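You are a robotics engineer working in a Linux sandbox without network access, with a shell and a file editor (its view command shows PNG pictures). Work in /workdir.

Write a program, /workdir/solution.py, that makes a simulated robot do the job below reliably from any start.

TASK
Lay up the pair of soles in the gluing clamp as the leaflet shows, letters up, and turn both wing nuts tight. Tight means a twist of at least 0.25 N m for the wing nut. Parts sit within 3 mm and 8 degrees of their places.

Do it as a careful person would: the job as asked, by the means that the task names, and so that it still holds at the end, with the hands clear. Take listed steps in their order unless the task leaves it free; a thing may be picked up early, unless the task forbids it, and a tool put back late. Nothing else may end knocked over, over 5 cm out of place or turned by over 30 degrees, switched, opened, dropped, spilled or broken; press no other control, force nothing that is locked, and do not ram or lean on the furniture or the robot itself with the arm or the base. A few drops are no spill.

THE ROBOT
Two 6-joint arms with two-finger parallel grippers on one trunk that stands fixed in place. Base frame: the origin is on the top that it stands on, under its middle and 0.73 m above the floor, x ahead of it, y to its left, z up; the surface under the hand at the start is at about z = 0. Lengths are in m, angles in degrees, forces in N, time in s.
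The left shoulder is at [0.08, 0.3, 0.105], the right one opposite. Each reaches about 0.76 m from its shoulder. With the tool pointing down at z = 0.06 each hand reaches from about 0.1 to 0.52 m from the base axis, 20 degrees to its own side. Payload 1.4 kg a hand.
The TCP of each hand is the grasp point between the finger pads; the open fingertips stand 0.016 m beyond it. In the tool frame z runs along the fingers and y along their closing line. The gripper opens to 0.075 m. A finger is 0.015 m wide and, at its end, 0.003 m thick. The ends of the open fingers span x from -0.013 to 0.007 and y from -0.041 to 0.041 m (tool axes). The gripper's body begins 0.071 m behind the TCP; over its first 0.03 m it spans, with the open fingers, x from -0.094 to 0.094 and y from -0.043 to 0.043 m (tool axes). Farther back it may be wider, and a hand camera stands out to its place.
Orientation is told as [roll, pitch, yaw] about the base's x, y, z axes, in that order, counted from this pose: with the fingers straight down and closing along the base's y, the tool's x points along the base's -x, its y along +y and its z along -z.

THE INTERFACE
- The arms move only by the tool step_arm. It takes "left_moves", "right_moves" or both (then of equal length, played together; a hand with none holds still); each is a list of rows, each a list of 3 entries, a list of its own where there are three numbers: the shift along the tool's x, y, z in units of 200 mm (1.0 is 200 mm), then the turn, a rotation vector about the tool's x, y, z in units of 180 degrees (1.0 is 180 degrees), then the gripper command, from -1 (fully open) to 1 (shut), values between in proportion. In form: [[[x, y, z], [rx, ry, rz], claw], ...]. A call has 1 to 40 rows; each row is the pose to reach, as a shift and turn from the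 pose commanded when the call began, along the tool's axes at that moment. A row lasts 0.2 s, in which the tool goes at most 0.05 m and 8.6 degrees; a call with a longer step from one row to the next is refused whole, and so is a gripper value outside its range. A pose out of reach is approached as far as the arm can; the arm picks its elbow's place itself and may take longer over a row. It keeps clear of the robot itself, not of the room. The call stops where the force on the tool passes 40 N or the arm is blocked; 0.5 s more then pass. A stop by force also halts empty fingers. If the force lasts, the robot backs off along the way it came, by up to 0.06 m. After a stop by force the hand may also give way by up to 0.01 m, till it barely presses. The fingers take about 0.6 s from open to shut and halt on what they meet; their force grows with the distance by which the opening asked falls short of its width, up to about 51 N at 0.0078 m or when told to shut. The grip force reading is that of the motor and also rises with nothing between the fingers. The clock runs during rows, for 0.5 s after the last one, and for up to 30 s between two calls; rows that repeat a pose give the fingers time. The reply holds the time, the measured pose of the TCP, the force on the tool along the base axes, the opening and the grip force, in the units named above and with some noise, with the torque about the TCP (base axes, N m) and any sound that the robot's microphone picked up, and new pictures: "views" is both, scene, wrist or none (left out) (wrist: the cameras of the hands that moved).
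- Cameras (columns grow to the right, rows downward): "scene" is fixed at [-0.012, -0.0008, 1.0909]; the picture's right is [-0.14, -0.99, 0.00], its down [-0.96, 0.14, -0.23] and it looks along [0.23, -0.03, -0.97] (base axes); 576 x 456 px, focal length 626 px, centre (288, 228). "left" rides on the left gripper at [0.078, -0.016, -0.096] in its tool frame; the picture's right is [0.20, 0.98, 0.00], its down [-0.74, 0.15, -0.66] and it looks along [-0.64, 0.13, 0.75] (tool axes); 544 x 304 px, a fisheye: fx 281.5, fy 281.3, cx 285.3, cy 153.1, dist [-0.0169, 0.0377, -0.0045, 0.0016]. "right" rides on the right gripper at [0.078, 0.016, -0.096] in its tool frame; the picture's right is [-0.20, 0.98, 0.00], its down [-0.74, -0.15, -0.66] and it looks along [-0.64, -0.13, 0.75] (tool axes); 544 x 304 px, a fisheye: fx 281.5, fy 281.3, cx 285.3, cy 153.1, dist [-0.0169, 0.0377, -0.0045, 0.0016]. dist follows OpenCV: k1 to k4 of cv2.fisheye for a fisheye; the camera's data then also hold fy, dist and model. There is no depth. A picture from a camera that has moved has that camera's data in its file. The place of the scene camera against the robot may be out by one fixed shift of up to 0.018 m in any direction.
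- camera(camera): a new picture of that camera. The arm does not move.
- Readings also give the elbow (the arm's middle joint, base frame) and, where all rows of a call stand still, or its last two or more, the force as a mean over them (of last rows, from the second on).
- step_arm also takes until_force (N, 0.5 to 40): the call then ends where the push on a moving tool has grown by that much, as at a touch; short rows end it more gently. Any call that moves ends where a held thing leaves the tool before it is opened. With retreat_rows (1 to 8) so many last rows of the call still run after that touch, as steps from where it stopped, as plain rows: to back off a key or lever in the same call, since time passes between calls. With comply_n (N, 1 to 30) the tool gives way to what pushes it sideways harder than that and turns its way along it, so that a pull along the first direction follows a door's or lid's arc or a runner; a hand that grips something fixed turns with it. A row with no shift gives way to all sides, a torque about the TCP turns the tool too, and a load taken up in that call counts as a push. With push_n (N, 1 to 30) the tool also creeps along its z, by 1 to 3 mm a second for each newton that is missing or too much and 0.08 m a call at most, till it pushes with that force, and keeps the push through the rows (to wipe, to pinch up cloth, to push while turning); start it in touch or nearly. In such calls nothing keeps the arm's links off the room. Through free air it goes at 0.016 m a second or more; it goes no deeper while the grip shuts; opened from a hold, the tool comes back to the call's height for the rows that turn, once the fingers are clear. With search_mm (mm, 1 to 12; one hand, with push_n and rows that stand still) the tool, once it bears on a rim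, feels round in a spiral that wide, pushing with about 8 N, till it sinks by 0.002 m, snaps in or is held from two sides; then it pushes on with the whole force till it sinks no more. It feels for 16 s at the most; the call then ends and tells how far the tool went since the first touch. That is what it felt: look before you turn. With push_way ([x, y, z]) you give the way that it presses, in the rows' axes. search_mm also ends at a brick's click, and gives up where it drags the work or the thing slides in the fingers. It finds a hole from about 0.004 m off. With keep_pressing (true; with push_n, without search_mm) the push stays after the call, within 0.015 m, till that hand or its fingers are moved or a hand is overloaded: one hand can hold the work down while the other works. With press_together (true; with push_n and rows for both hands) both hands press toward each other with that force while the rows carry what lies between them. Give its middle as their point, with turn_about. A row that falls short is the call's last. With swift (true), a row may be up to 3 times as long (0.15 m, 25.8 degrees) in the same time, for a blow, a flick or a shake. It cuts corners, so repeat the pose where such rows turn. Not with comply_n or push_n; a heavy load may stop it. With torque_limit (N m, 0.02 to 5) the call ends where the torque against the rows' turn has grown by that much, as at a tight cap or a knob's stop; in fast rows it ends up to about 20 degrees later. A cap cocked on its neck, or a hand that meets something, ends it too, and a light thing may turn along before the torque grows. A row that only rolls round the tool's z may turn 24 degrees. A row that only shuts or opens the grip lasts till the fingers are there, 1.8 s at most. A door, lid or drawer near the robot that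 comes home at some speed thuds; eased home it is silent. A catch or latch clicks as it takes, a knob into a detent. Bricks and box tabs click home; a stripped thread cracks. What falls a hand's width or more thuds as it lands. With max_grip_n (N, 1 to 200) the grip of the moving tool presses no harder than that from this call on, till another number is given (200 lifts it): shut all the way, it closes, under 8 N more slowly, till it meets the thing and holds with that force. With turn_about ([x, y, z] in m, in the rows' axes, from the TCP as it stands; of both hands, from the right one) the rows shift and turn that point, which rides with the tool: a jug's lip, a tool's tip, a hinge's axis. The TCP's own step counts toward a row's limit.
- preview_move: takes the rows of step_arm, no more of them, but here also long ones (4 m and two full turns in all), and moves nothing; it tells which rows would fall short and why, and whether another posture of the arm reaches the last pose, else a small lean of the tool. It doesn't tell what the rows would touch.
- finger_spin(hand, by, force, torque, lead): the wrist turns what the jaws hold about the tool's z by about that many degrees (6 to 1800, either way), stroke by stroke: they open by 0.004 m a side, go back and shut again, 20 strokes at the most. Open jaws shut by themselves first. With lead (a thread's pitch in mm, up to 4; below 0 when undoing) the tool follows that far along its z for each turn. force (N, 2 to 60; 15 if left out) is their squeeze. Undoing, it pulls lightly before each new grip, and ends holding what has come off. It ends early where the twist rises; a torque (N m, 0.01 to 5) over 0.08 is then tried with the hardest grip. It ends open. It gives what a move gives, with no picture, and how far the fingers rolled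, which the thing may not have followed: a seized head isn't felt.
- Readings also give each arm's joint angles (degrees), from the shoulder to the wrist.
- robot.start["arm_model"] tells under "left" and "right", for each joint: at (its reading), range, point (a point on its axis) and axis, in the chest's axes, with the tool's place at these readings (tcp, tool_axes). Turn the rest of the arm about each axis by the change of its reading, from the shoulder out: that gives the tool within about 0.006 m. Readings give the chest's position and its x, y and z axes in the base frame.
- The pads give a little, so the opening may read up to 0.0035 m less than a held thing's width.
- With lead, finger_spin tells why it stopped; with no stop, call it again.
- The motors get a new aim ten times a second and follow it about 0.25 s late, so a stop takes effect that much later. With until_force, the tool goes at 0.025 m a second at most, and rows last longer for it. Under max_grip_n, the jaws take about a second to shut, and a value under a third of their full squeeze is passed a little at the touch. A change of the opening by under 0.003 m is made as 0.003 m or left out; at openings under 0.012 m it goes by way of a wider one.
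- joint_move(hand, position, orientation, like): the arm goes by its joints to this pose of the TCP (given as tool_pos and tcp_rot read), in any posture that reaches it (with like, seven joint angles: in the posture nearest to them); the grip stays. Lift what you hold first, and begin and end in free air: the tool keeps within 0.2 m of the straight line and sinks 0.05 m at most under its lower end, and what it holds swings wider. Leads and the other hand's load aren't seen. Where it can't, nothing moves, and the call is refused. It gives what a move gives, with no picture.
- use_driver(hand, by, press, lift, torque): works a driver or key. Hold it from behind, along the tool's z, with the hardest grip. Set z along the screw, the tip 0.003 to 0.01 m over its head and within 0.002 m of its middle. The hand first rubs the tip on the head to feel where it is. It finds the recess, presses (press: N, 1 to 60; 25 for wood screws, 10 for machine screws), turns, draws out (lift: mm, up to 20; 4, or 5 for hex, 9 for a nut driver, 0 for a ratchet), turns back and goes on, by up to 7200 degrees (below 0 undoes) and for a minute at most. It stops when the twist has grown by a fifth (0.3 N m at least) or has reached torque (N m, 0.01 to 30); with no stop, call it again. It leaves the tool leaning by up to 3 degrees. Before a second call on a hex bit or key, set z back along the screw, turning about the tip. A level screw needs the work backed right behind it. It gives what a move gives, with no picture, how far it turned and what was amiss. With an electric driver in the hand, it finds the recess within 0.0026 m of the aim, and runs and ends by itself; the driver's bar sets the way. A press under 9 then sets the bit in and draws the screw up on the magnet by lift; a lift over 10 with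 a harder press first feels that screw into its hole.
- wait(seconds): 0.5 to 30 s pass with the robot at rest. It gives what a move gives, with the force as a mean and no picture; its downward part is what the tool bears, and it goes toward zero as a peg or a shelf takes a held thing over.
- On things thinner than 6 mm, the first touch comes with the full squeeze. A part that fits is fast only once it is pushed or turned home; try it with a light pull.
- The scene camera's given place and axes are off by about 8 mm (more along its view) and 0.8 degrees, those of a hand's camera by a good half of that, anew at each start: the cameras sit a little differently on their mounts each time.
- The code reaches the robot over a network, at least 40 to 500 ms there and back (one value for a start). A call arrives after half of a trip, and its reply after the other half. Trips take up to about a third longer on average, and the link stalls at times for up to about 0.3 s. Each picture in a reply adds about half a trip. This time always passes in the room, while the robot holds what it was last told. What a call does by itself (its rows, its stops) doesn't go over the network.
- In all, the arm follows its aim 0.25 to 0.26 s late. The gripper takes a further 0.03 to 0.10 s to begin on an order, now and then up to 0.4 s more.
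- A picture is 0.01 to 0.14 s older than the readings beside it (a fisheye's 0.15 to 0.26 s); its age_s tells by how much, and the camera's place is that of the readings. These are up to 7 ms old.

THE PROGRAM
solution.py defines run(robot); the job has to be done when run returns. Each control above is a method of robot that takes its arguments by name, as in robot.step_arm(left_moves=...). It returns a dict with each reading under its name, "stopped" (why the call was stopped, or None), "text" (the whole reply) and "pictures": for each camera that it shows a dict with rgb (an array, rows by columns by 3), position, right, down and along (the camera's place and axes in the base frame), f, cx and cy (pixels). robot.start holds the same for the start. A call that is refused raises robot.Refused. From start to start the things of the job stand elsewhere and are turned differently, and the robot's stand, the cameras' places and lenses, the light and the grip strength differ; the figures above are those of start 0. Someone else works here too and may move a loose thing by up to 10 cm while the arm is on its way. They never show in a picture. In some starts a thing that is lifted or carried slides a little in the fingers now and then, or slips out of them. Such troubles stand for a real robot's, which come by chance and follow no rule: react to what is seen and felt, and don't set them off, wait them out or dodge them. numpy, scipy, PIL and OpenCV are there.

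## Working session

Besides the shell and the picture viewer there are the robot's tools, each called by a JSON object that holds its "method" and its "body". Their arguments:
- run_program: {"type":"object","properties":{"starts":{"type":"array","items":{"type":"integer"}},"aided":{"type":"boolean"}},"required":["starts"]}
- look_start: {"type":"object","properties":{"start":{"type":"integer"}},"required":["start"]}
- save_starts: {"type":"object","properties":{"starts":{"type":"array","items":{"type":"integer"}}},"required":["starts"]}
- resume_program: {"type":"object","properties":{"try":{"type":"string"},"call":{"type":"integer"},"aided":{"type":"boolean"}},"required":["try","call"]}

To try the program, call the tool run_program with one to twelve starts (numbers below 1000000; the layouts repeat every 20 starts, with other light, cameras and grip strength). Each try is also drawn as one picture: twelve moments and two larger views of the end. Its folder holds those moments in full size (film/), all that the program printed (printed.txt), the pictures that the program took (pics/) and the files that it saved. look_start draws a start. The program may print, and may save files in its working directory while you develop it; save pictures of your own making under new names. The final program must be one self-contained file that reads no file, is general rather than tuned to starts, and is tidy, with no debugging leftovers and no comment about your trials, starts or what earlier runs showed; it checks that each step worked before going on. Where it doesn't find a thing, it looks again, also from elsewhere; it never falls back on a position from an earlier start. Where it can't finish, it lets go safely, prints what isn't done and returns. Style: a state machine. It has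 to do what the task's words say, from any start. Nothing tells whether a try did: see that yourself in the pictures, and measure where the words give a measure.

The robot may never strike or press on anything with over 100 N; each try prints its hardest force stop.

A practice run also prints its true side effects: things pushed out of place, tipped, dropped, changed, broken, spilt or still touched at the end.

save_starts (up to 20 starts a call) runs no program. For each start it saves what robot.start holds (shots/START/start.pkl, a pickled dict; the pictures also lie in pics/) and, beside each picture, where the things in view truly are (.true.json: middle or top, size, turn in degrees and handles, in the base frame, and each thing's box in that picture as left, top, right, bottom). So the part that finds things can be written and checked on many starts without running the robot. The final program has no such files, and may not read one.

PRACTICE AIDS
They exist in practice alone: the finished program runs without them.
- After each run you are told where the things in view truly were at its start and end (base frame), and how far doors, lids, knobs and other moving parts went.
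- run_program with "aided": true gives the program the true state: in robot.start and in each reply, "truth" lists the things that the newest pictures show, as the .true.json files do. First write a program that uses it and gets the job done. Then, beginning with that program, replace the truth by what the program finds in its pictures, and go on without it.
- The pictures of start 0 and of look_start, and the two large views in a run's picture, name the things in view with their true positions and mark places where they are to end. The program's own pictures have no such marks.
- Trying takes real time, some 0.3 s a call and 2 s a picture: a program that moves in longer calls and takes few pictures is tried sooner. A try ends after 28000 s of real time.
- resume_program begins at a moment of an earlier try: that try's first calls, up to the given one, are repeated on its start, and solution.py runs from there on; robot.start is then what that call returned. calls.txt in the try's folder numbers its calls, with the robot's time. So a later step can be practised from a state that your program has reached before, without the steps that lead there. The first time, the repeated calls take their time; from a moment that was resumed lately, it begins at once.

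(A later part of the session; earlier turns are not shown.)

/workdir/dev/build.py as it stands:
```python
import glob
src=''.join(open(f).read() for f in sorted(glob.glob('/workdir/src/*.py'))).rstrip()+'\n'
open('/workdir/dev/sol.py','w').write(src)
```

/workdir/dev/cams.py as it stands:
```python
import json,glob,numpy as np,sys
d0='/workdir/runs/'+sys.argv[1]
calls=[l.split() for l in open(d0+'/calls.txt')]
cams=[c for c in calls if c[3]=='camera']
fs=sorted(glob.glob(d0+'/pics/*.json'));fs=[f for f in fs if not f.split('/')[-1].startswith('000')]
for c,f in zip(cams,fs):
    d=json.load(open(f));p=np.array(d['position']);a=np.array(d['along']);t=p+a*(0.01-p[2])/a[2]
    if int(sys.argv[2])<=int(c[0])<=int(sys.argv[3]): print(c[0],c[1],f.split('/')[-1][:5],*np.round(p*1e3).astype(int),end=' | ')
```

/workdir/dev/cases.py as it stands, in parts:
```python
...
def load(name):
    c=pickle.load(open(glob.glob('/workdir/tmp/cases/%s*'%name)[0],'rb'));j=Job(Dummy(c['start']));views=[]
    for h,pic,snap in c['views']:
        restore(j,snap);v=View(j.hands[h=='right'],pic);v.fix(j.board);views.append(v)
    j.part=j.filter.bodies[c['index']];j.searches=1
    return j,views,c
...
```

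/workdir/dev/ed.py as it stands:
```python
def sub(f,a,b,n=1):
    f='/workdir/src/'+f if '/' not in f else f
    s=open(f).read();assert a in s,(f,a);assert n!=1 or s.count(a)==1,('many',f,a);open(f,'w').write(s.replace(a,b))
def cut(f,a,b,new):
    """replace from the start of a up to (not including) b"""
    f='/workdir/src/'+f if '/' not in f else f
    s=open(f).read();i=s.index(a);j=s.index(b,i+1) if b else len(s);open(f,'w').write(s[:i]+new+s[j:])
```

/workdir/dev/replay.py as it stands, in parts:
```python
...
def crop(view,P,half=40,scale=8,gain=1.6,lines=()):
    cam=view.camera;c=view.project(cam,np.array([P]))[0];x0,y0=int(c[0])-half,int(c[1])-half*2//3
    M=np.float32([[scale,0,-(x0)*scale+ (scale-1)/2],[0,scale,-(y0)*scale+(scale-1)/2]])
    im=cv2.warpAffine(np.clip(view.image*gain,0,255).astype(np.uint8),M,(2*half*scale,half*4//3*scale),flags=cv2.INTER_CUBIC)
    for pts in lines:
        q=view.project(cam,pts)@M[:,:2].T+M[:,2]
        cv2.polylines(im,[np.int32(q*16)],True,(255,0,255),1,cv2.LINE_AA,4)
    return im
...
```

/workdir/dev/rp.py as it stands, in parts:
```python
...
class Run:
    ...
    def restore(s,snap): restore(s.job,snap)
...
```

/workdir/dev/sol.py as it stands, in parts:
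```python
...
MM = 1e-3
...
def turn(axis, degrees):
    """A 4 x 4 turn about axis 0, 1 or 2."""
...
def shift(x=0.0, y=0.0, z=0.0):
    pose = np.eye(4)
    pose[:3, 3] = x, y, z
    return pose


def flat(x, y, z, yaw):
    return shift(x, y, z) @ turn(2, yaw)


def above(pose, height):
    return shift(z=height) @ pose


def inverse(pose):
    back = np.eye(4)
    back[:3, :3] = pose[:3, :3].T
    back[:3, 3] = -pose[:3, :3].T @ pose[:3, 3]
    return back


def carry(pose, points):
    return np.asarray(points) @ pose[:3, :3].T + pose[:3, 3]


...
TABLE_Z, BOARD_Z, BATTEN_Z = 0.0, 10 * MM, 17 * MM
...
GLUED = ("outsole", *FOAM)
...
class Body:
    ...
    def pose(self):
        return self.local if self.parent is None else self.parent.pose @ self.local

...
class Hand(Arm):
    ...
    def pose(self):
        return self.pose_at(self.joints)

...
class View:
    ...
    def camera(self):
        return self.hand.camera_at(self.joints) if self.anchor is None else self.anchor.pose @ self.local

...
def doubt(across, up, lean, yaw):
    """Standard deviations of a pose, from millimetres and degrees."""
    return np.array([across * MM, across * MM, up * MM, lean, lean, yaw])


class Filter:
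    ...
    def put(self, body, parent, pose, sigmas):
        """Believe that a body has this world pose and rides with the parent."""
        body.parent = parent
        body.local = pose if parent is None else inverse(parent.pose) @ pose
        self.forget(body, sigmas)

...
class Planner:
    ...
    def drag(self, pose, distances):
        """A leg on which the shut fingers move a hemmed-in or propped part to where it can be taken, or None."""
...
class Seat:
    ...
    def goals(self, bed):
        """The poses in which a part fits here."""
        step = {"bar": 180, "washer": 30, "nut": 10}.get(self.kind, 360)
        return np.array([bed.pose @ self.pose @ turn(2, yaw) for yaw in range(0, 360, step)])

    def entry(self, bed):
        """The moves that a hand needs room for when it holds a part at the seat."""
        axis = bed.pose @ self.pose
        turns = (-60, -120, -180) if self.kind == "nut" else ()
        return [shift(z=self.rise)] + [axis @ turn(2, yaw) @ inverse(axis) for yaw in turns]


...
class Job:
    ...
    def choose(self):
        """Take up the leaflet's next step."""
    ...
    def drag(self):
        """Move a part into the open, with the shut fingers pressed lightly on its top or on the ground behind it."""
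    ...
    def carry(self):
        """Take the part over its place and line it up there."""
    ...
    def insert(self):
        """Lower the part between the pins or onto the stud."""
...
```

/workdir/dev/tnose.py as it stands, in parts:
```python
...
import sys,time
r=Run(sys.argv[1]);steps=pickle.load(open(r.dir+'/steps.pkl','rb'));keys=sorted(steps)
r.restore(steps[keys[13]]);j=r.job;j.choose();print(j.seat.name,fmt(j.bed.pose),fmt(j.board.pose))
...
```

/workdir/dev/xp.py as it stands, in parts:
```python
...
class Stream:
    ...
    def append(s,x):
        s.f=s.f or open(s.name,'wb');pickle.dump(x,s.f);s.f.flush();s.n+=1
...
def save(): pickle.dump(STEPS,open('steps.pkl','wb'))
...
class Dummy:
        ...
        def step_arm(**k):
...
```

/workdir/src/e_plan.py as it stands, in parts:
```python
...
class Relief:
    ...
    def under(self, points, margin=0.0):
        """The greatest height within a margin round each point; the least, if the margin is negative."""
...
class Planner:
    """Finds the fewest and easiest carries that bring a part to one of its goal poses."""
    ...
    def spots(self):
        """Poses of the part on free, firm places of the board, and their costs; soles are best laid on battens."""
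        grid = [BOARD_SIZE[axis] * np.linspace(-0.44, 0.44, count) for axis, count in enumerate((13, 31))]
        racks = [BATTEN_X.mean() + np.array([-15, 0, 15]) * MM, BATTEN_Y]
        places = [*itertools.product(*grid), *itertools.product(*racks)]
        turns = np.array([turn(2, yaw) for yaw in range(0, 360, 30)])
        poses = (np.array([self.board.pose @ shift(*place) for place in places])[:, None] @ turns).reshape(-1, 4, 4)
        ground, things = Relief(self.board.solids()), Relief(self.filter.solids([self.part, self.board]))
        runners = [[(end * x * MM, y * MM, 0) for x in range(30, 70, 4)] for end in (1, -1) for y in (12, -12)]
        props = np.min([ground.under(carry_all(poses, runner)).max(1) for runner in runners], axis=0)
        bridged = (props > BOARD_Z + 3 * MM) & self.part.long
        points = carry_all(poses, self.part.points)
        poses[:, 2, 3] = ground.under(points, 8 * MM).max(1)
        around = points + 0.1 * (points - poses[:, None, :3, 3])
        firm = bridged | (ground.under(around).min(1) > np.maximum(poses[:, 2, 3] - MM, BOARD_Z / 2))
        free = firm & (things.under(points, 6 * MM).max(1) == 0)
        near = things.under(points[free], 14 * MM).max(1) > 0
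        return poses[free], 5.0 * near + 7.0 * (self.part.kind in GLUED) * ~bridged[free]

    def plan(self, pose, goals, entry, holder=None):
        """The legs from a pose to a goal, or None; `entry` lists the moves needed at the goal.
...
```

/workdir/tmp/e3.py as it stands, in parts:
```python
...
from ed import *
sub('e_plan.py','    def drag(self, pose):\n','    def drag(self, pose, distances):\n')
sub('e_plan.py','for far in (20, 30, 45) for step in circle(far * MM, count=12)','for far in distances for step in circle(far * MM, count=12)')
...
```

View /tmp/v.png

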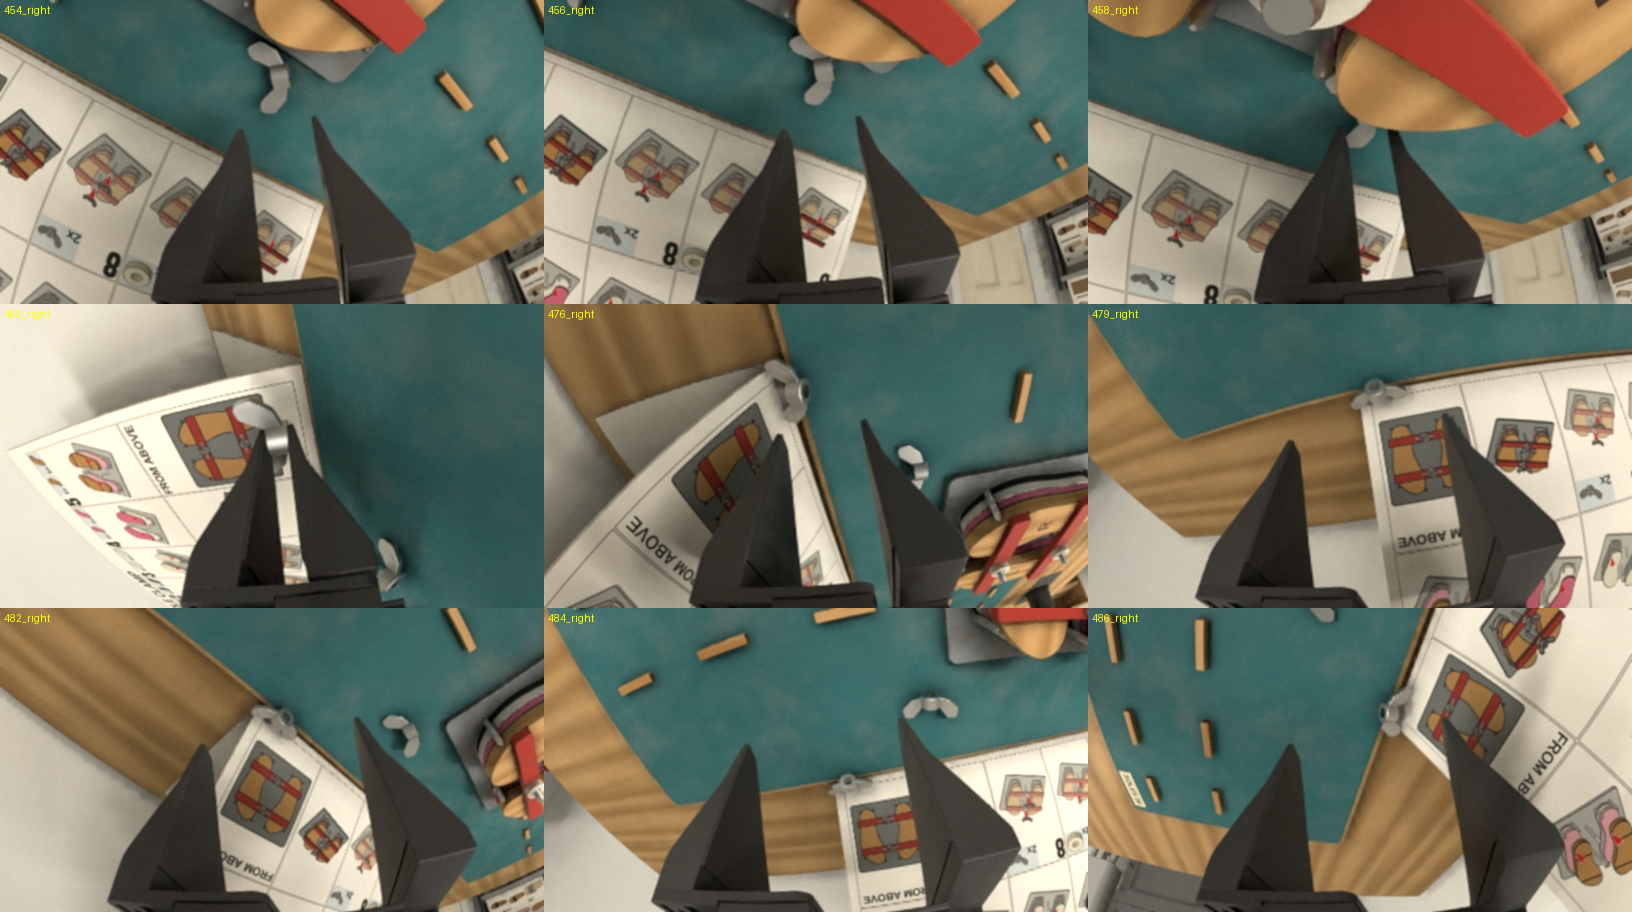

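```bash
cd /workdir && python3 - <<'E'
import glob,re
for f in sorted(glob.glob('runs/*/trace.txt')):
    name=f.split('/')[1]
    if int(name[:3])<22: continue
    L=[l.rstrip() for l in open(f)]
    for i,l in enumerate(L):
        if 'set_right -> plan' in l:
            leg=[x for x in L[:i] if ' leg ' in x]
            step=[x for x in L[:i] if 'Step:' in x]
            grip=[x for x in L[:i] if 'grip width' in x]
            nxt=[]
            for x in L[i+2:]:
                if 'grip width' in x: nxt.append(x.split('] ')[1][:16]);break
                if '->' in x: nxt.append(x.split('] ')[1])
            print(name,step[-1].split('Step: ')[1] if step else '?',leg[-1].split('] leg ')[1].replace('relay grasp ','') if leg else '',grip[-1].split('width ')[1][:5] if grip else '','=>',*nxt[:4],sep=' ')
E
```

```text
030_start200 heel washer right (1.0 16.0 4.0 | yaw 180.0 tilt 90.0) to (338.9 -90.9 22.3 | yaw -150.1 tilt 44.9) 7.6 i => grip width 20.3 
030_start200 toe nut right (1.0 16.0 5.5 | yaw 180.0 tilt 90.0) to (364.6 -66.8 18.8 | yaw 179.9 tilt 30.0) 10.4  => grip width 15.8 
030_start200 toe nut right (-1.0 16.0 5.5 | yaw 0.0 tilt 90.0) to (340.6 -301.2 18.8 | yaw 29.9 tilt 30.1) 10.6  => approach -> plan grip width 15.8 
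030_start200 heel nut right (1.0 16.0 5.5 | yaw 180.0 tilt 90.0) to (340.0 -221.7 18.9 | yaw 179.9 tilt 30.0) 10.6  => grip width 15.8 
030_start203 toe nut left (-1.0 16.0 5.5 | yaw 0.0 tilt 90.0) to (316.4 61.6 19.2 | yaw -0.5 tilt 30.0) 10.6  => grip width 16.0 
030_start209 left outsole right (-27.1 -23.7 4.0 | yaw -15.0 tilt 90.0) to (431.4 -347.3 38.6 | yaw -60.7 tilt 45.0) 7.3 i => approach -> plan grip width 50.1 
030_start211 right pad left (18.8 33.6 8.5 | yaw -165.0 tilt 90.0) to (300.8 114.7 38.1 | yaw 89.4 tilt 45.2) 16.5  => grip width 56.7 
030_start211 toe nut right (-1.0 16.0 5.5 | yaw 0.0 tilt 90.0) to (457.3 -273.4 18.7 | yaw 119.4 tilt 30.1) 10.5  => grip width 15.9 
030_start212 right midsole right (-1.0 -36.3 5.0 | yaw -0.0 tilt 90.0) to (278.8 21.6 45.1 | yaw 0.6 tilt 45.0) 8.2 i => approach -> plan grip width 46.7 
034_start320 toe nut right (1.0 16.0 5.5 | yaw 180.0 tilt 90.0) to (364.1 -66.7 19.0 | yaw 179.9 tilt 30.0) 10.5  => grip width 15.9 
034_start320 heel nut right (1.0 16.0 5.5 | yaw 180.0 tilt 90.0) to (339.7 -221.7 19.1 | yaw 179.9 tilt 30.0) 10.5  => grip width 15.9 
034_start322 heel nut left (1.0 16.0 5.5 | yaw 180.0 tilt 90.0) to (319.0 13.6 19.2 | yaw 30.7 tilt 30.1) 10.5  => grip width 15.9 
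034_start323 toe nut right (-3.2 17.3 5.5 | yaw -165.0 tilt 90.0) to (387.5 -143.8 18.9 | yaw 149.4 tilt 30.1) 10.3  => grip width 15.9 
034_start323 heel nut left (-1.0 16.0 5.5 | yaw 0.0 tilt 90.0) to (268.0 61.7 19.3 | yaw -0.6 tilt 30.0) 10.3  => grip width 15.9 
034_start325 heel nut right (1.0 16.0 5.5 | yaw 180.0 tilt 90.0) to (381.9 -275.9 19.0 | yaw 149.2 tilt 30.1) 10.4  => grip width 15.8 
034_start326 heel nut right (1.0 16.0 5.5 | yaw 180.0 tilt 90.0) to (332.7 -188.8 19.0 | yaw -179.1 tilt 30.0) 10.5  => grip width 15.6 
034_start327 heel nut left (-1.0 16.0 5.5 | yaw 0.0 tilt 90.0) to (357.4 13.0 19.2 | yaw -0.0 tilt 30.0) 10.1  => grip width 16.0 
034_start328 heel nut right (-1.0 16.0 5.5 | yaw 0.0 tilt 90.0) to (459.9 -273.6 18.8 | yaw 119.9 tilt 30.0) 10.3  => grip width 15.7 
034_start330 toe nut right (1.0 16.0 5.5 | yaw 180.0 tilt 90.0) to (394.3 -242.4 18.7 | yaw 150.0 tilt 30.0) 10.1  => grip width 16.0 
034_start330 heel nut left (1.0 16.0 5.5 | yaw 180.0 tilt 90.0) to (321.9 13.8 18.9 | yaw 29.9 tilt 30.0) 10.1  => grip width 16.0 
034_start335 toe nut right (-1.0 16.0 5.5 | yaw 0.0 tilt 90.0) to (424.5 -318.9 18.7 | yaw 30.5 tilt 30.1) 10.6  => grip width 15.6 
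034_start335 heel nut left (1.0 16.0 5.5 | yaw 180.0 tilt 90.0) to (373.4 -35.5 19.0 | yaw 30.5 tilt 30.1) 10.3  => grip width 15.6 
034_start339 toe nut right (-1.0 16.0 5.5 | yaw 0.0 tilt 90.0) to (437.5 -211.3 18.9 | yaw 120.9 tilt 30.1) 10.4  => grip width 15.7 
034_start339 heel nut left (-1.0 16.0 5.5 | yaw 0.0 tilt 90.0) to (360.3 18.2 19.0 | yaw 0.9 tilt 30.0) 10.3  => approach -> plan grip width 15.7 
039_start500 toe nut right (1.0 16.0 5.5 | yaw 180.0 tilt 90.0) to (364.2 -66.3 18.9 | yaw 179.8 tilt 30.0) 10.4  => grip width 15.7 
039_start500 heel nut right (1.0 16.0 5.5 | yaw 180.0 tilt 90.0) to (339.6 -221.2 19.0 | yaw 179.8 tilt 30.0) 10.4  => grip width 15.7 
039_start501 toe nut right (5.1 16.7 5.5 | yaw 165.0 tilt 90.0) to (443.5 -197.3 18.4 | yaw 179.5 tilt 30.0) 10.2  => grip width 15.7 
039_start502 heel bar right (1.0 16.0 5.0 | yaw 180.0 tilt 90.0) to (320.8 -241.8 22.2 | yaw -179.4 tilt 45.0) 9.9 i => grip width 19.8 
039_start502 heel washer right (5.1 16.7 4.0 | yaw 165.0 tilt 90.0) to (465.5 -162.4 22.3 | yaw -179.4 tilt 45.0) 7.6 i => grip width 20.1 
039_start502 heel nut right (-1.0 16.0 5.5 | yaw 0.0 tilt 90.0) to (443.7 -320.9 18.9 | yaw 90.6 tilt 30.1) 10.6  => grip width 16.0 
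039_start503 toe nut left (-3.2 17.3 5.5 | yaw -165.0 tilt 90.0) to (336.6 -326.2 19.2 | yaw 29.4 tilt 30.0) 10.0  => grip width 15.8 
039_start503 heel nut right (-5.1 16.7 5.5 | yaw 15.0 tilt 90.0) to (435.3 -170.7 19.2 | yaw 119.4 tilt 30.0) 10.3  => approach -> plan grip width 15.8 
039_start506 heel nut right (-1.0 16.0 5.5 | yaw 0.0 tilt 90.0) to (238.9 -347.1 19.2 | yaw 1.1 tilt 30.0) 10.4  => grip width 15.7 
039_start508 heel nut right (1.0 16.0 5.5 | yaw 180.0 tilt 90.0) to (436.1 -246.4 18.9 | yaw 150.0 tilt 30.0) 10.6  => grip width 15.7 
039_start516 toe nut right (-1.0 16.0 5.5 | yaw 0.0 tilt 90.0) to (444.5 -321.9 18.7 | yaw 90.0 tilt 30.0) 10.4  => grip width 15.5 
039_start516 heel nut right (1.0 16.0 5.5 | yaw 180.0 tilt 90.0) to (395.5 -243.8 18.8 | yaw 150.0 tilt 30.0) 10.7  => approach -> plan grip width 15.5 
039_start517 heel washer left (-1.0 16.0 4.0 | yaw 0.0 tilt 90.0) to (253.5 61.6 22.6 | yaw 30.4 tilt 45.1) 7.7 i => grip width 20.8 
041_start608 heel nut right (-1.0 16.0 5.5 | yaw 0.0 tilt 90.0) to (459.7 -273.8 18.9 | yaw 119.9 tilt 30.0) 10.1  => grip width 15.7 
041_start611 toe nut right (-1.0 16.0 5.5 | yaw 0.0 tilt 90.0) to (433.0 -274.0 18.7 | yaw 119.3 tilt 30.1) 10.4  => grip width 15.8 
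043_start608 heel nut right (-1.0 16.0 5.5 | yaw 0.0 tilt 90.0) to (459.7 -273.8 18.9 | yaw 119.9 tilt 30.0) 10.1  => grip width 15.7 
044_start608 heel nut right (-1.0 16.0 5.5 | yaw 0.0 tilt 90.0) to (459.7 -273.8 18.9 | yaw 119.9 tilt 30.0) 10.1  => grip width 15.7 
049_start616 toe nut left (-3.2 17.3 5.5 | yaw -165.0 tilt 90.0) to (229.2 13.1 19.6 | yaw 29.9 tilt 30.1) 10.3  => grip width 15.6 
049_start616 heel nut right (1.0 16.0 5.5 | yaw 180.0 tilt 90.0) to (422.2 -243.4 19.0 | yaw 150.0 tilt 30.0) 10.3  => grip width 15.6 
```

```bash
cd /workdir && cat > solution.py <<'E'
def run(robot):
    s=robot.start
    print(s['stopped'],[(k,s[k]) for k in s if 'right' in k and 'joint' not in k])
    robot.camera(camera='right')
    r=robot.step_arm(right_moves=[[[0,0,0],[0,0,0],1-2*0.018/0.075]]*2,max_grip_n=200)
    print([(k,r[k]) for k in r if 'right' in k and 'joint' not in k])
    robot.camera(camera='right')
E
ls runs/049_start616/pics | grep png | sed -n 18,26p; python3 - <<'E'
from PIL import Image,ImageDraw
import numpy as np,glob
fs=sorted(glob.glob('/workdir/runs/049_start616/pics/*_right.png'))
import json
for f in fs:
    d=json.load(open(f[:-3]+'json'))
    if d['position'][2]<0.1: print(f,d['position']);g=f
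W=Image.new('RGB',(1600,800))
for i,f in enumerate(['/workdir/runs/050_start636/pics/465_right.png',g]):
    im=Image.open(f).convert('RGB').crop((190,50,390,250)).resize((800,800),Image.LANCZOS)
    W.paste(Image.fromarray(np.clip(np.array(im)*1.5,0,255).astype('uint8')),(800*i,0))
W.save('/tmp/v.png')
E
```

```text
518_right.png
520_right.png
523_left.png
525_left.png
532_left.png
544_right.png
546_right.png
552_right.png
554_right.pngTraceback (most recent call last):
  File "<stdin>", line 9, in <module>
NameError: name 'g' is not defined
```

View /tmp/v.png

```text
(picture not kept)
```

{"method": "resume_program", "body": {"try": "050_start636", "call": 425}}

```text
start 636: the program ran to its end; ended at 705 s after 3 calls; force stops 0; side effects: clamp nut1 is still touched; picture: runs/051_start636/film.png
truly, at the start (base frame, m): steel clamp bed middle [0.293, -0.116, 0.049], turned -90.0 degrees; black left outsole middle [0.291, 0.058, 0.021], turned -3.0 degrees; white left midsole middle [0.291, -0.292, 0.022], turned 2.0 degrees; pink left footbed middle [0.291, 0.156, 0.021], turned -2.0 degrees; left wooden pressure pad middle [0.452, 0.212, 0.019], turned 90.0 degrees; black right outsole middle [0.291, -0.485, 0.021], turned 3.0 degrees; white right midsole middle [0.291, 0.257, 0.022], turned -2.0 degrees; pink right footbed middle [0.291, -0.387, 0.021], turned 2.0 degrees; right wooden pressure pad middle [0.452, -0.444, 0.019], turned -90.0 degrees; red clamp bar middle [0.48, -0.011, 0.015], turned -90.0 degrees; white nylon washer middle [0.405, -0.174, 0.014], turned -90.0 degrees; red clamp bar middle [0.48, -0.221, 0.015], turned -90.0 degrees; white nylon washer middle [0.402, 0.092, 0.014], turned -40.0 degrees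; wing nut middle [0.414, -0.053, 0.019], turned 47.0 degrees; wing nut middle [0.428, -0.233, 0.019], turned 89.0 degrees; teal work board middle [0.343, -0.116, 0.009], turned -90.0 degrees
truly, at the end (base frame, m): steel clamp bed middle [0.293, -0.116, 0.049], turned -90.0 degrees; black left outsole middle [0.292, -0.064, 0.022], turned 1.0 degrees; white left midsole middle [0.292, -0.064, 0.031], turned 0.0 degrees; pink left footbed middle [0.294, -0.065, 0.04], turned 1.0 degrees; left wooden pressure pad middle [0.293, -0.064, 0.052], turned 0.0 degrees; black right outsole middle [0.292, -0.168, 0.022], turned -1.0 degrees; white right midsole middle [0.293, -0.168, 0.031], turned -1.0 degrees; pink right footbed middle [0.293, -0.167, 0.04], turned 0.0 degrees; right wooden pressure pad middle [0.294, -0.168, 0.052], turned 0.0 degrees; red clamp bar middle [0.252, -0.116, 0.063], turned -89.0 degrees; white nylon washer middle [0.334, -0.116, 0.072], turned -160.0 degrees; red clamp bar middle [0.335, -0.115, 0.063], turned 90.0 degrees; white nylon washer middle [0.25, -0.115, 0.072], turned -104.0 degrees; wing nut middle [0.505, -0.32, 0.018], turned 90.0 degrees; wing nut middle [0.429, -0.235, 0.018], turned 89.0 degrees; clamp leaflet middle [0.61, -0.13, 0.133], turned -90.0 degrees
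None [('right_tool_pos', [0.4806, -0.3241, 0.0175]), ('right_tcp_rot', [-58.9, -1.4, 89.3]), ('right_contact_force', [-1.4, -0.3, 2.8]), ('right_torque', [0.06, 0.09, 0.14]), ('right_width', 0.0104), ('right_grip_force', 59.8), ('right_elbow', [0.148, -0.2942, 0.36])]
[('right_tool_pos', [0.482, -0.3236, 0.0197]), ('right_tcp_rot', [-59.5, -1.9, 89.2]), ('right_contact_force', [-0.3, -0.3, 3.4]), ('right_mean force', [-0.85, -0.64, 2.78]), ('right_torque', [0.11, 0.01, -0.01]), ('right_width', 0.0174), ('right_grip_force', 0.1), ('right_elbow', [0.1468, -0.294, 0.36])]
```

```bash
cd /workdir && cp bak/solution_050.py solution.py; ls runs/051*/pics
```

```text
472_right.json
472_right.png
474_right.json
474_right.png
```

```bash
cd /workdir && python3 - <<'E'
from PIL import Image,ImageDraw
import numpy as np,glob
W=Image.new('RGB',(1800,600))
for i,f in enumerate(['/workdir/runs/050_start636/pics/465_right.png']+sorted(glob.glob('/workdir/runs/051_start636/pics/*.png'))):
    im=Image.open(f).convert('RGB').crop((200,60,370,230)).resize((600,600),Image.LANCZOS)
    W.paste(Image.fromarray(np.clip(np.array(im)*1.4,0,255).astype('uint8')),(600*i,0))
W.save('/tmp/v.png')
E
```

```text
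(no output)
```

View /tmp/v.png

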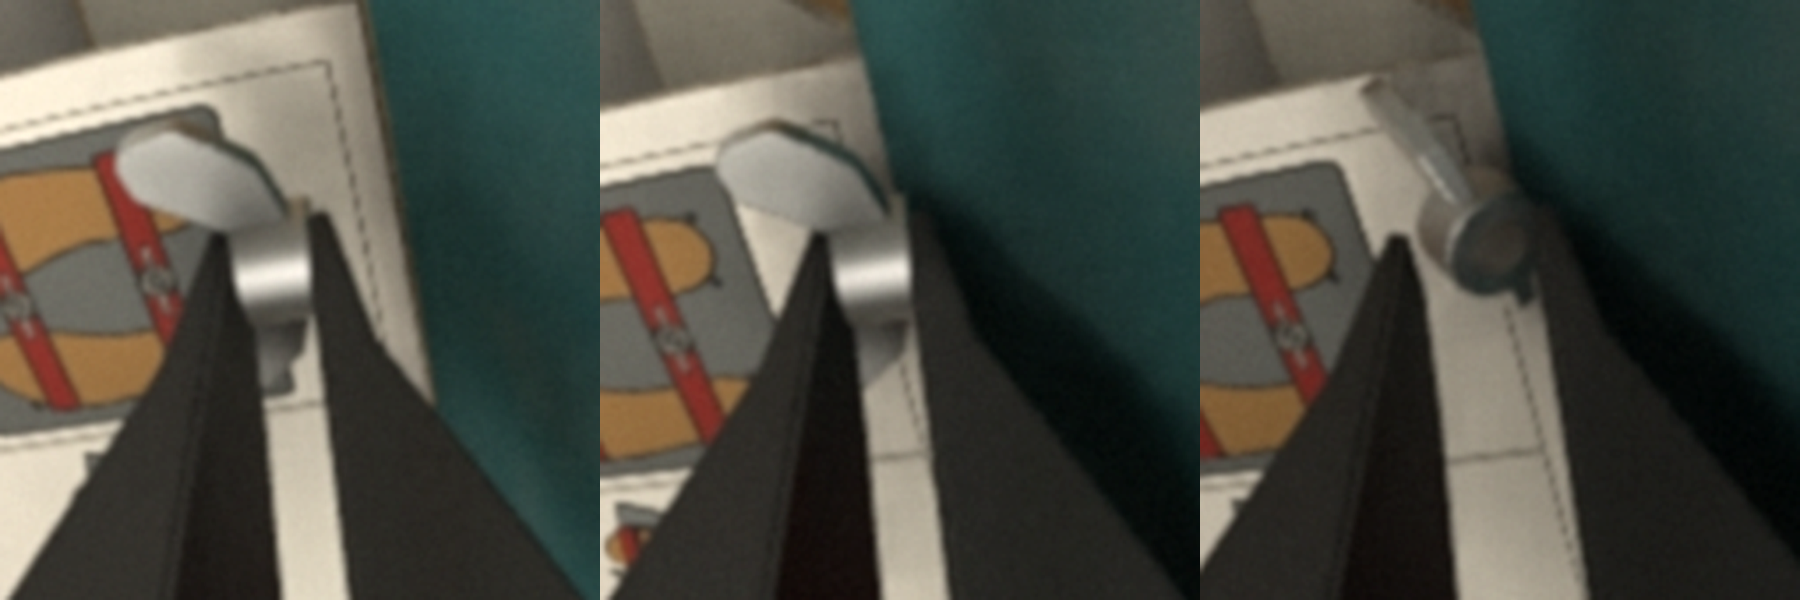

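```bash
cd /workdir && export OMP_NUM_THREADS=1 OPENBLAS_NUM_THREADS=1 && python3 - <<'E'
import sys; sys.path.insert(0,'dev')
from ed import *
sub('e_plan.py','''        return poses[free], 5.0 * near + 7.0 * (self.part.kind in GLUED) * ~bridged[free]
''','''        # A small part may topple or roll, so it is kept well inside the board.
        brink = (ground.under(points[free], -40 * MM).min(1) < BOARD_Z / 2) & (not self.part.long)
        return poses[free], 5.0 * near + 15.0 * brink + 7.0 * (self.part.kind in GLUED) * ~bridged[free]
''')
E
python3 dev/build.py; cd dev; cat > tsink.py <<'E'
from rp import *
import sys,time,sol
for name in sys.argv[1:]:
  r=Run(name);steps=pickle.load(open(r.dir+'/steps.pkl','rb'));keys=sorted(steps)
  for k,N in ((12,12),(10,2)):
    r.restore(steps[keys[k]]);j=r.job;j.choose();rng=np.random.default_rng(k);out=[]
    for n in range(N):
        p=j.part.pose if n==0 else j.board.pose@flat(rng.uniform(.06,.1),rng.uniform(-.25,.25),0,rng.uniform(0,360))@turn(0,rng.choice([90,-90]))
        p=above(p,BOARD_Z-carry(p,j.part.points)[:,2].min())
        j.filter.put(j.part,j.board,p,doubt(1,1,1,1))
        legs=Planner(j.options,j.filter,j.board,j.part).plan(p,j.seat.goals(j.bed),j.seat.entry(j.bed))
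        out.append(legs and (len(legs),*np.round(carry(inverse(j.board.pose),legs[0].rest[:3,3])*1e3)[:2].astype(int).tolist()))
    print(name,j.seat.name,*out,flush=True)
  del r
E
(python3 tsink.py 034_start339 039_start516 034_start320 039_start501 > /tmp/a.txt 2>&1 &) ; python3 tsink.py 041_start609 034_start323 039_start514 039_start513 > /tmp/b.txt 2>&1; sleep 10; cat /tmp/a.txt /tmp/b.txt
```

```text
034_start339 toe nut (2, 97, -103) (2, 24, 52) (2, 48, -103) (2, 97, 0) (2, 73, -181) (2, 97, -103) (2, 97, -155) (2, 24, 52) (2, 73, 52) (2, 48, -103) (2, 73, -129) (2, 73, -207)
034_start339 toe washer (1, -89, 9) (2, 24, -77)
039_start516 toe nut (2, 48, -284) (2, -48, 155) (2, 48, -155) (3, 97, 284) (2, 73, -181) (2, 48, -284) (2, 48, -284) (2, -48, 155) (2, 48, -155) (2, 48, -155) (2, 48, -155) (2, 73, -207)
039_start516 toe washer (1, -7, -1) (2, 48, -129)
041_start609 toe nut (1, -88, 76) (2, 48, 207) (2, 24, -103) (2, 48, 181) (2, 73, -181) (2, 97, -232) (2, 97, -232) (2, 73, 103) (2, 24, -103) (2, 97, -207) (2, 24, -103) (2, 73, -207)
041_start609 toe washer (1, -88, 76) (2, 48, -103)
034_start323 toe nut (2, 97, -77) None (2, 73, -129) None (2, 73, -181) (2, 97, -258) (2, 97, -258) (2, -48, 129) (2, 97, -103) (2, 73, -129) (2, 73, -129) (2, 73, -207)
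034_start323 toe washer (1, -7, 0) (2, 48, -129)
Traceback (most recent call last):
  File "/workdir/dev/tsink.py", line 6, in <module>
    r.restore(steps[keys[k]]);j=r.job;j.choose();rng=np.random.default_rng(k);out=[]
                    ~~~~^^^
IndexError: list index out of range
```

```bash
cd /workdir && grep -h -B14 -A1 'did not go down' runs/0[34]*/trace.txt | grep -A3 -B0 'footbed\|pad\|sole' | grep -B1 'did not go' | cut -c1-170 | head -60; python3 dev/cams.py 050_start633 100 230; echo; echo; python3 dev/cams.py 050_start629 120 260
```

```text
[150]  fit left midsole q0.96 n26 d0.7mm 5.0deg seat(0.7 -0.4 -1.6 | yaw 0.1 tilt 4.9)
[150] ## The left midsole did not go down into its place
--
[159]  fit right midsole q0.91 n22 d6.5mm 4.3deg seat(5.7 0.6 -2.5 | yaw -1.9 tilt 3.5)
[159] ## The right midsole did not go down into its place
--
[236]  fit left pad q0.72 n40 d1.7mm 1.3deg seat(0.8 0.0 1.6 | yaw 0.3 tilt 1.4)
[236] ## The left pad did not go down into its place
--
[249]  fit left pad q0.85 n59 d4.6mm 4.1deg seat(2.2 0.3 4.4 | yaw -0.6 tilt 4.1)
[249] ## The left pad did not go down into its place
101 185.7 121_r 195 -2 190 | 103 187.2 123_r 190 0 184 | 113 198.0 134_r 192 0 146 | 116 201.7 138_r 191 0 188 | 119 212.8 142_l 184 292 190 | 121 214.7 144_l 189 293 149 | 126 221.5 149_l 190 292 150 | 128 225.1 152_l 179 98 152 | 130 226.4 154_l 177 95 150 | 138 247.1 163_r 179 130 192 | 140 249.0 165_r 176 133 150 | 145 255.3 171_r 176 134 156 | 147 260.4 173_r 197 -90 191 | 149 261.7 175_r 197 -90 187 | 159 272.5 186_r 198 -89 145 | 162 276.2 189_r 200 -89 188 | 165 286.9 193_l 188 187 191 | 167 288.8 195_l 192 186 147 | 172 294.6 200_l 195 185 153 | 174 299.5 203_l 206 -42 193 | 176 301.0 205_l 202 -40 188 | 185 310.0 214_l 203 -40 162 | 188 314.8 217_l 202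 -39 193 | 190 316.1 220_l 203 -40 192 | 199 325.3 229_l 204 -41 162 | 202 332.0 232_l 196 82 157 | 204 333.2 235_l 198 83 154 | 211 342.1 242_l 193 86 188 | 213 343.9 244_l 192 86 150 | 218 350.2 249_l 192 85 152 | 220 354.3 252_l 199 -38 190 | 222 355.8 254_l 198 -37 185 | 

124 218.2 148_l 184 250 147 | 126 221.8 150_l 185 54 149 | 128 223.1 152_l 187 53 147 | 136 244.1 162_r 183 89 186 | 138 246.0 164_r 182 90 147 | 143 252.5 169_r 182 90 149 | 145 258.3 172_r 283 -168 184 | 147 259.6 174_r 286 -172 182 | 157 271.0 184_r 288 -172 141 | 160 274.8 188_r 287 -172 185 | 162 280.4 190_r 133 174 157 | 164 282.3 192_r 138 180 117 | 169 288.9 198_r 139 179 122 | 171 296.5 200_r 198 -221 134 | 173 298.7 202_r 198 -221 130 | 182 309.2 212_r 197 -222 100 | 185 314.0 215_r 199 -227 127 | 187 315.6 217_r 197 -234 115 | 195 323.6 226_r 198 -236 92 | 198 333.4 229_r 136 -492 84 | 200 334.9 231_r 135 -492 80 | 207 345.1 239_r 198 -485 182 | 209 347.0 241_r 197 -485 142 | 214 353.3 246_r 197 -485 147 | 216 360.5 249_r 188 -175 182 | 218 361.8 251_r 189 -173 178 | 227 371.0 260_r 189 -173 148 | 230 374.8 263_r 189 -174 191 | 232 380.7 266_r 182 -377 181 | 234 382.6 268_r 184 -377 140 | 239 388.9 273_r 184 -378 144 | 241 395.1 275_r 284 -169 183 | 243 396.4 277_r 284 -169 180 | 252 405.6 287_r 283 -168 149 | 255 409.5 290_r 283 -168 193 | 258 421.3 293_l 404 236 177 | 260 422.9 296_l 405 236 143 | 
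```

```bash
cd /workdir && cat /tmp/a.txt; python3 - <<'E'
from PIL import Image,ImageDraw
import numpy as np
names=[(633,'200_left'),(633,'205_left'),(633,'214_left'),(633,'229_left'),(633,'249_left'),(633,'263_left'),(629,'198_right'),(629,'202_right'),(629,'212_right'),(629,'217_right'),(629,'226_right'),(629,'260_right')]
W=Image.new('RGB',(544*3,304*4))
import os
for i,(s,n) in enumerate(names):
    f='/workdir/runs/050_start%d/pics/%s.png'%(s,n)
    if not os.path.exists(f): print('no',f);continue
    im=Image.fromarray(np.clip(np.array(Image.open(f).convert('RGB'))*1.4,0,255).astype('uint8'))
    ImageDraw.Draw(im).text((4,4),'%d %s'%(s,n),fill='yellow');W.paste(im,((i%3)*544,(i//3)*304))
W.save('/tmp/v.png')
E
```

```text
034_start339 toe nut (2, 97, -103) (2, 24, 52) (2, 48, -103) (2, 97, 0) (2, 73, -181) (2, 97, -103) (2, 97, -155) (2, 24, 52) (2, 73, 52) (2, 48, -103) (2, 73, -129) (2, 73, -207)
034_start339 toe washer (1, -89, 9) (2, 24, -77)
039_start516 toe nut (2, 48, -284) (2, -48, 155) (2, 48, -155) (3, 97, 284) (2, 73, -181) (2, 48, -284) (2, 48, -284) (2, -48, 155) (2, 48, -155) (2, 48, -155) (2, 48, -155) (2, 73, -207)
039_start516 toe washer (1, -7, -1) (2, 48, -129)
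034_start320 toe nut (2, 48, 52) (2, 24, 129) (2, 48, -77) (2, 48, 52) (2, 24, -129) (2, 97, -258) (2, 97, -258) (2, 24, 129) (2, 73, 0) (2, 48, -77) (2, 48, -77) (2, 73, -232)
```

View /tmp/v.png

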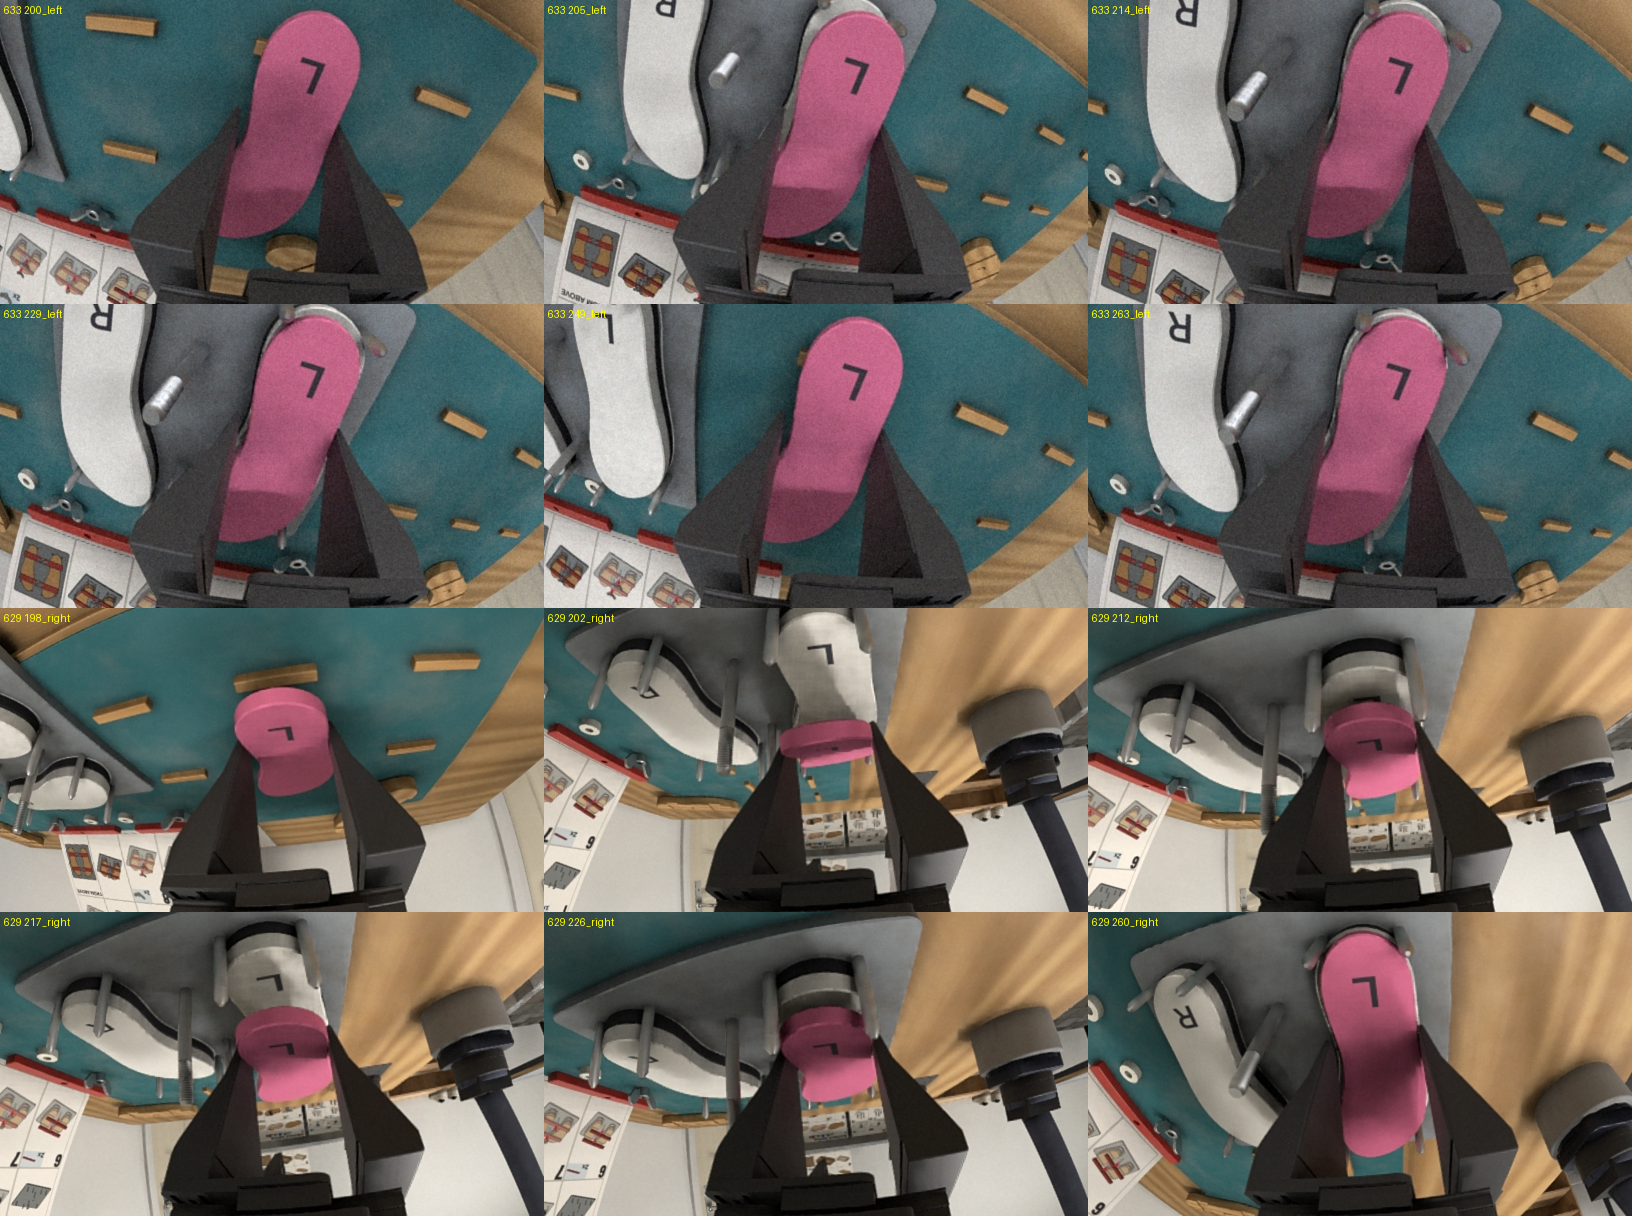

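```bash
cd /workdir/dev && export OMP_NUM_THREADS=1 OPENBLAS_NUM_THREADS=1 && cat /tmp/a.txt | tail -3; cat > tmp_t.py <<'E'
from rp import *
real=Planner.costs
def costs0(self,poses,margins,allowed=True,moves=(shift(z=Planner.LIFT),),sink=0): return real(self,poses,margins,allowed,moves,0)
r=Run('034_start323');steps=pickle.load(open(r.dir+'/steps.pkl','rb'));keys=sorted(steps)
r.restore(steps[keys[12]]);j=r.job;j.choose();rng=np.random.default_rng(12)
print([fmt(p.pose) for p in j.parts if p.kind=='nut'],fmt(j.bed.pose))
for n in range(1,4):
    p=j.board.pose@flat(rng.uniform(.06,.1),rng.uniform(-.25,.25),0,rng.uniform(0,360))@turn(0,rng.choice([90,-90]))
    p=above(p,BOARD_Z-carry(p,j.part.points)[:,2].min());j.filter.put(j.part,j.board,p,doubt(1,1,1,1));out=[]
    for c in (costs0,real):
        Planner.costs=c;P=Planner(j.options,j.filter,j.board,j.part);out.append(bool(P.plan(p,j.seat.goals(j.bed),j.seat.entry(j.bed))))
    print(fmt(p),out,bool(P.drag(p,(20,30,45))))
E
python3 tmp_t.py; cd ..; cp dev/sol.py solution.py; cp solution.py bak/solution_052.py; cp -r src bak/src_1231_0300; diff bak/solution_050.py solution.py; awk 'length>120' solution.py | wc -l
```

```text
034_start320 toe washer (1, -61, 6) (2, 48, -103)
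039_start501 toe nut (2, 48, -129) (2, 24, 129) (2, 73, -129) (3, 48, 181) (2, 73, -181) (2, 97, -258) (2, 97, -258) (2, -24, 129) (2, 97, -103) (2, 73, -129) (2, 73, -129) (2, 73, -207)
039_start501 toe washer (1, -7, -1) (2, 73, -129)
['(341.4 150.0 19.7 | yaw 70.1 tilt 88.1)', '(351.3 -156.5 18.1 | yaw 111.8 tilt 87.0)'] (243.8 -66.0 10.3 | yaw -0.7 tilt 0.2)
(363.0 156.1 18.6 | yaw 67.6 tilt 90.2) [False, False] True
(363.5 -202.0 18.6 | yaw -119.2 tilt 89.8) [True, True] True
(357.3 131.0 18.6 | yaw -51.6 tilt 90.1) [False, False] True
1172c1172,1174
<         return poses[free], 5.0 * near + 7.0 * (self.part.kind in GLUED) * ~bridged[free]
---
>         # A small part may topple or roll, so it is kept well inside the board.
>         brink = (ground.under(points[free], -40 * MM).min(1) < BOARD_Z / 2) & (not self.part.long)
>         return poses[free], 5.0 * near + 15.0 * brink + 7.0 * (self.part.kind in GLUED) * ~bridged[free]
0
```

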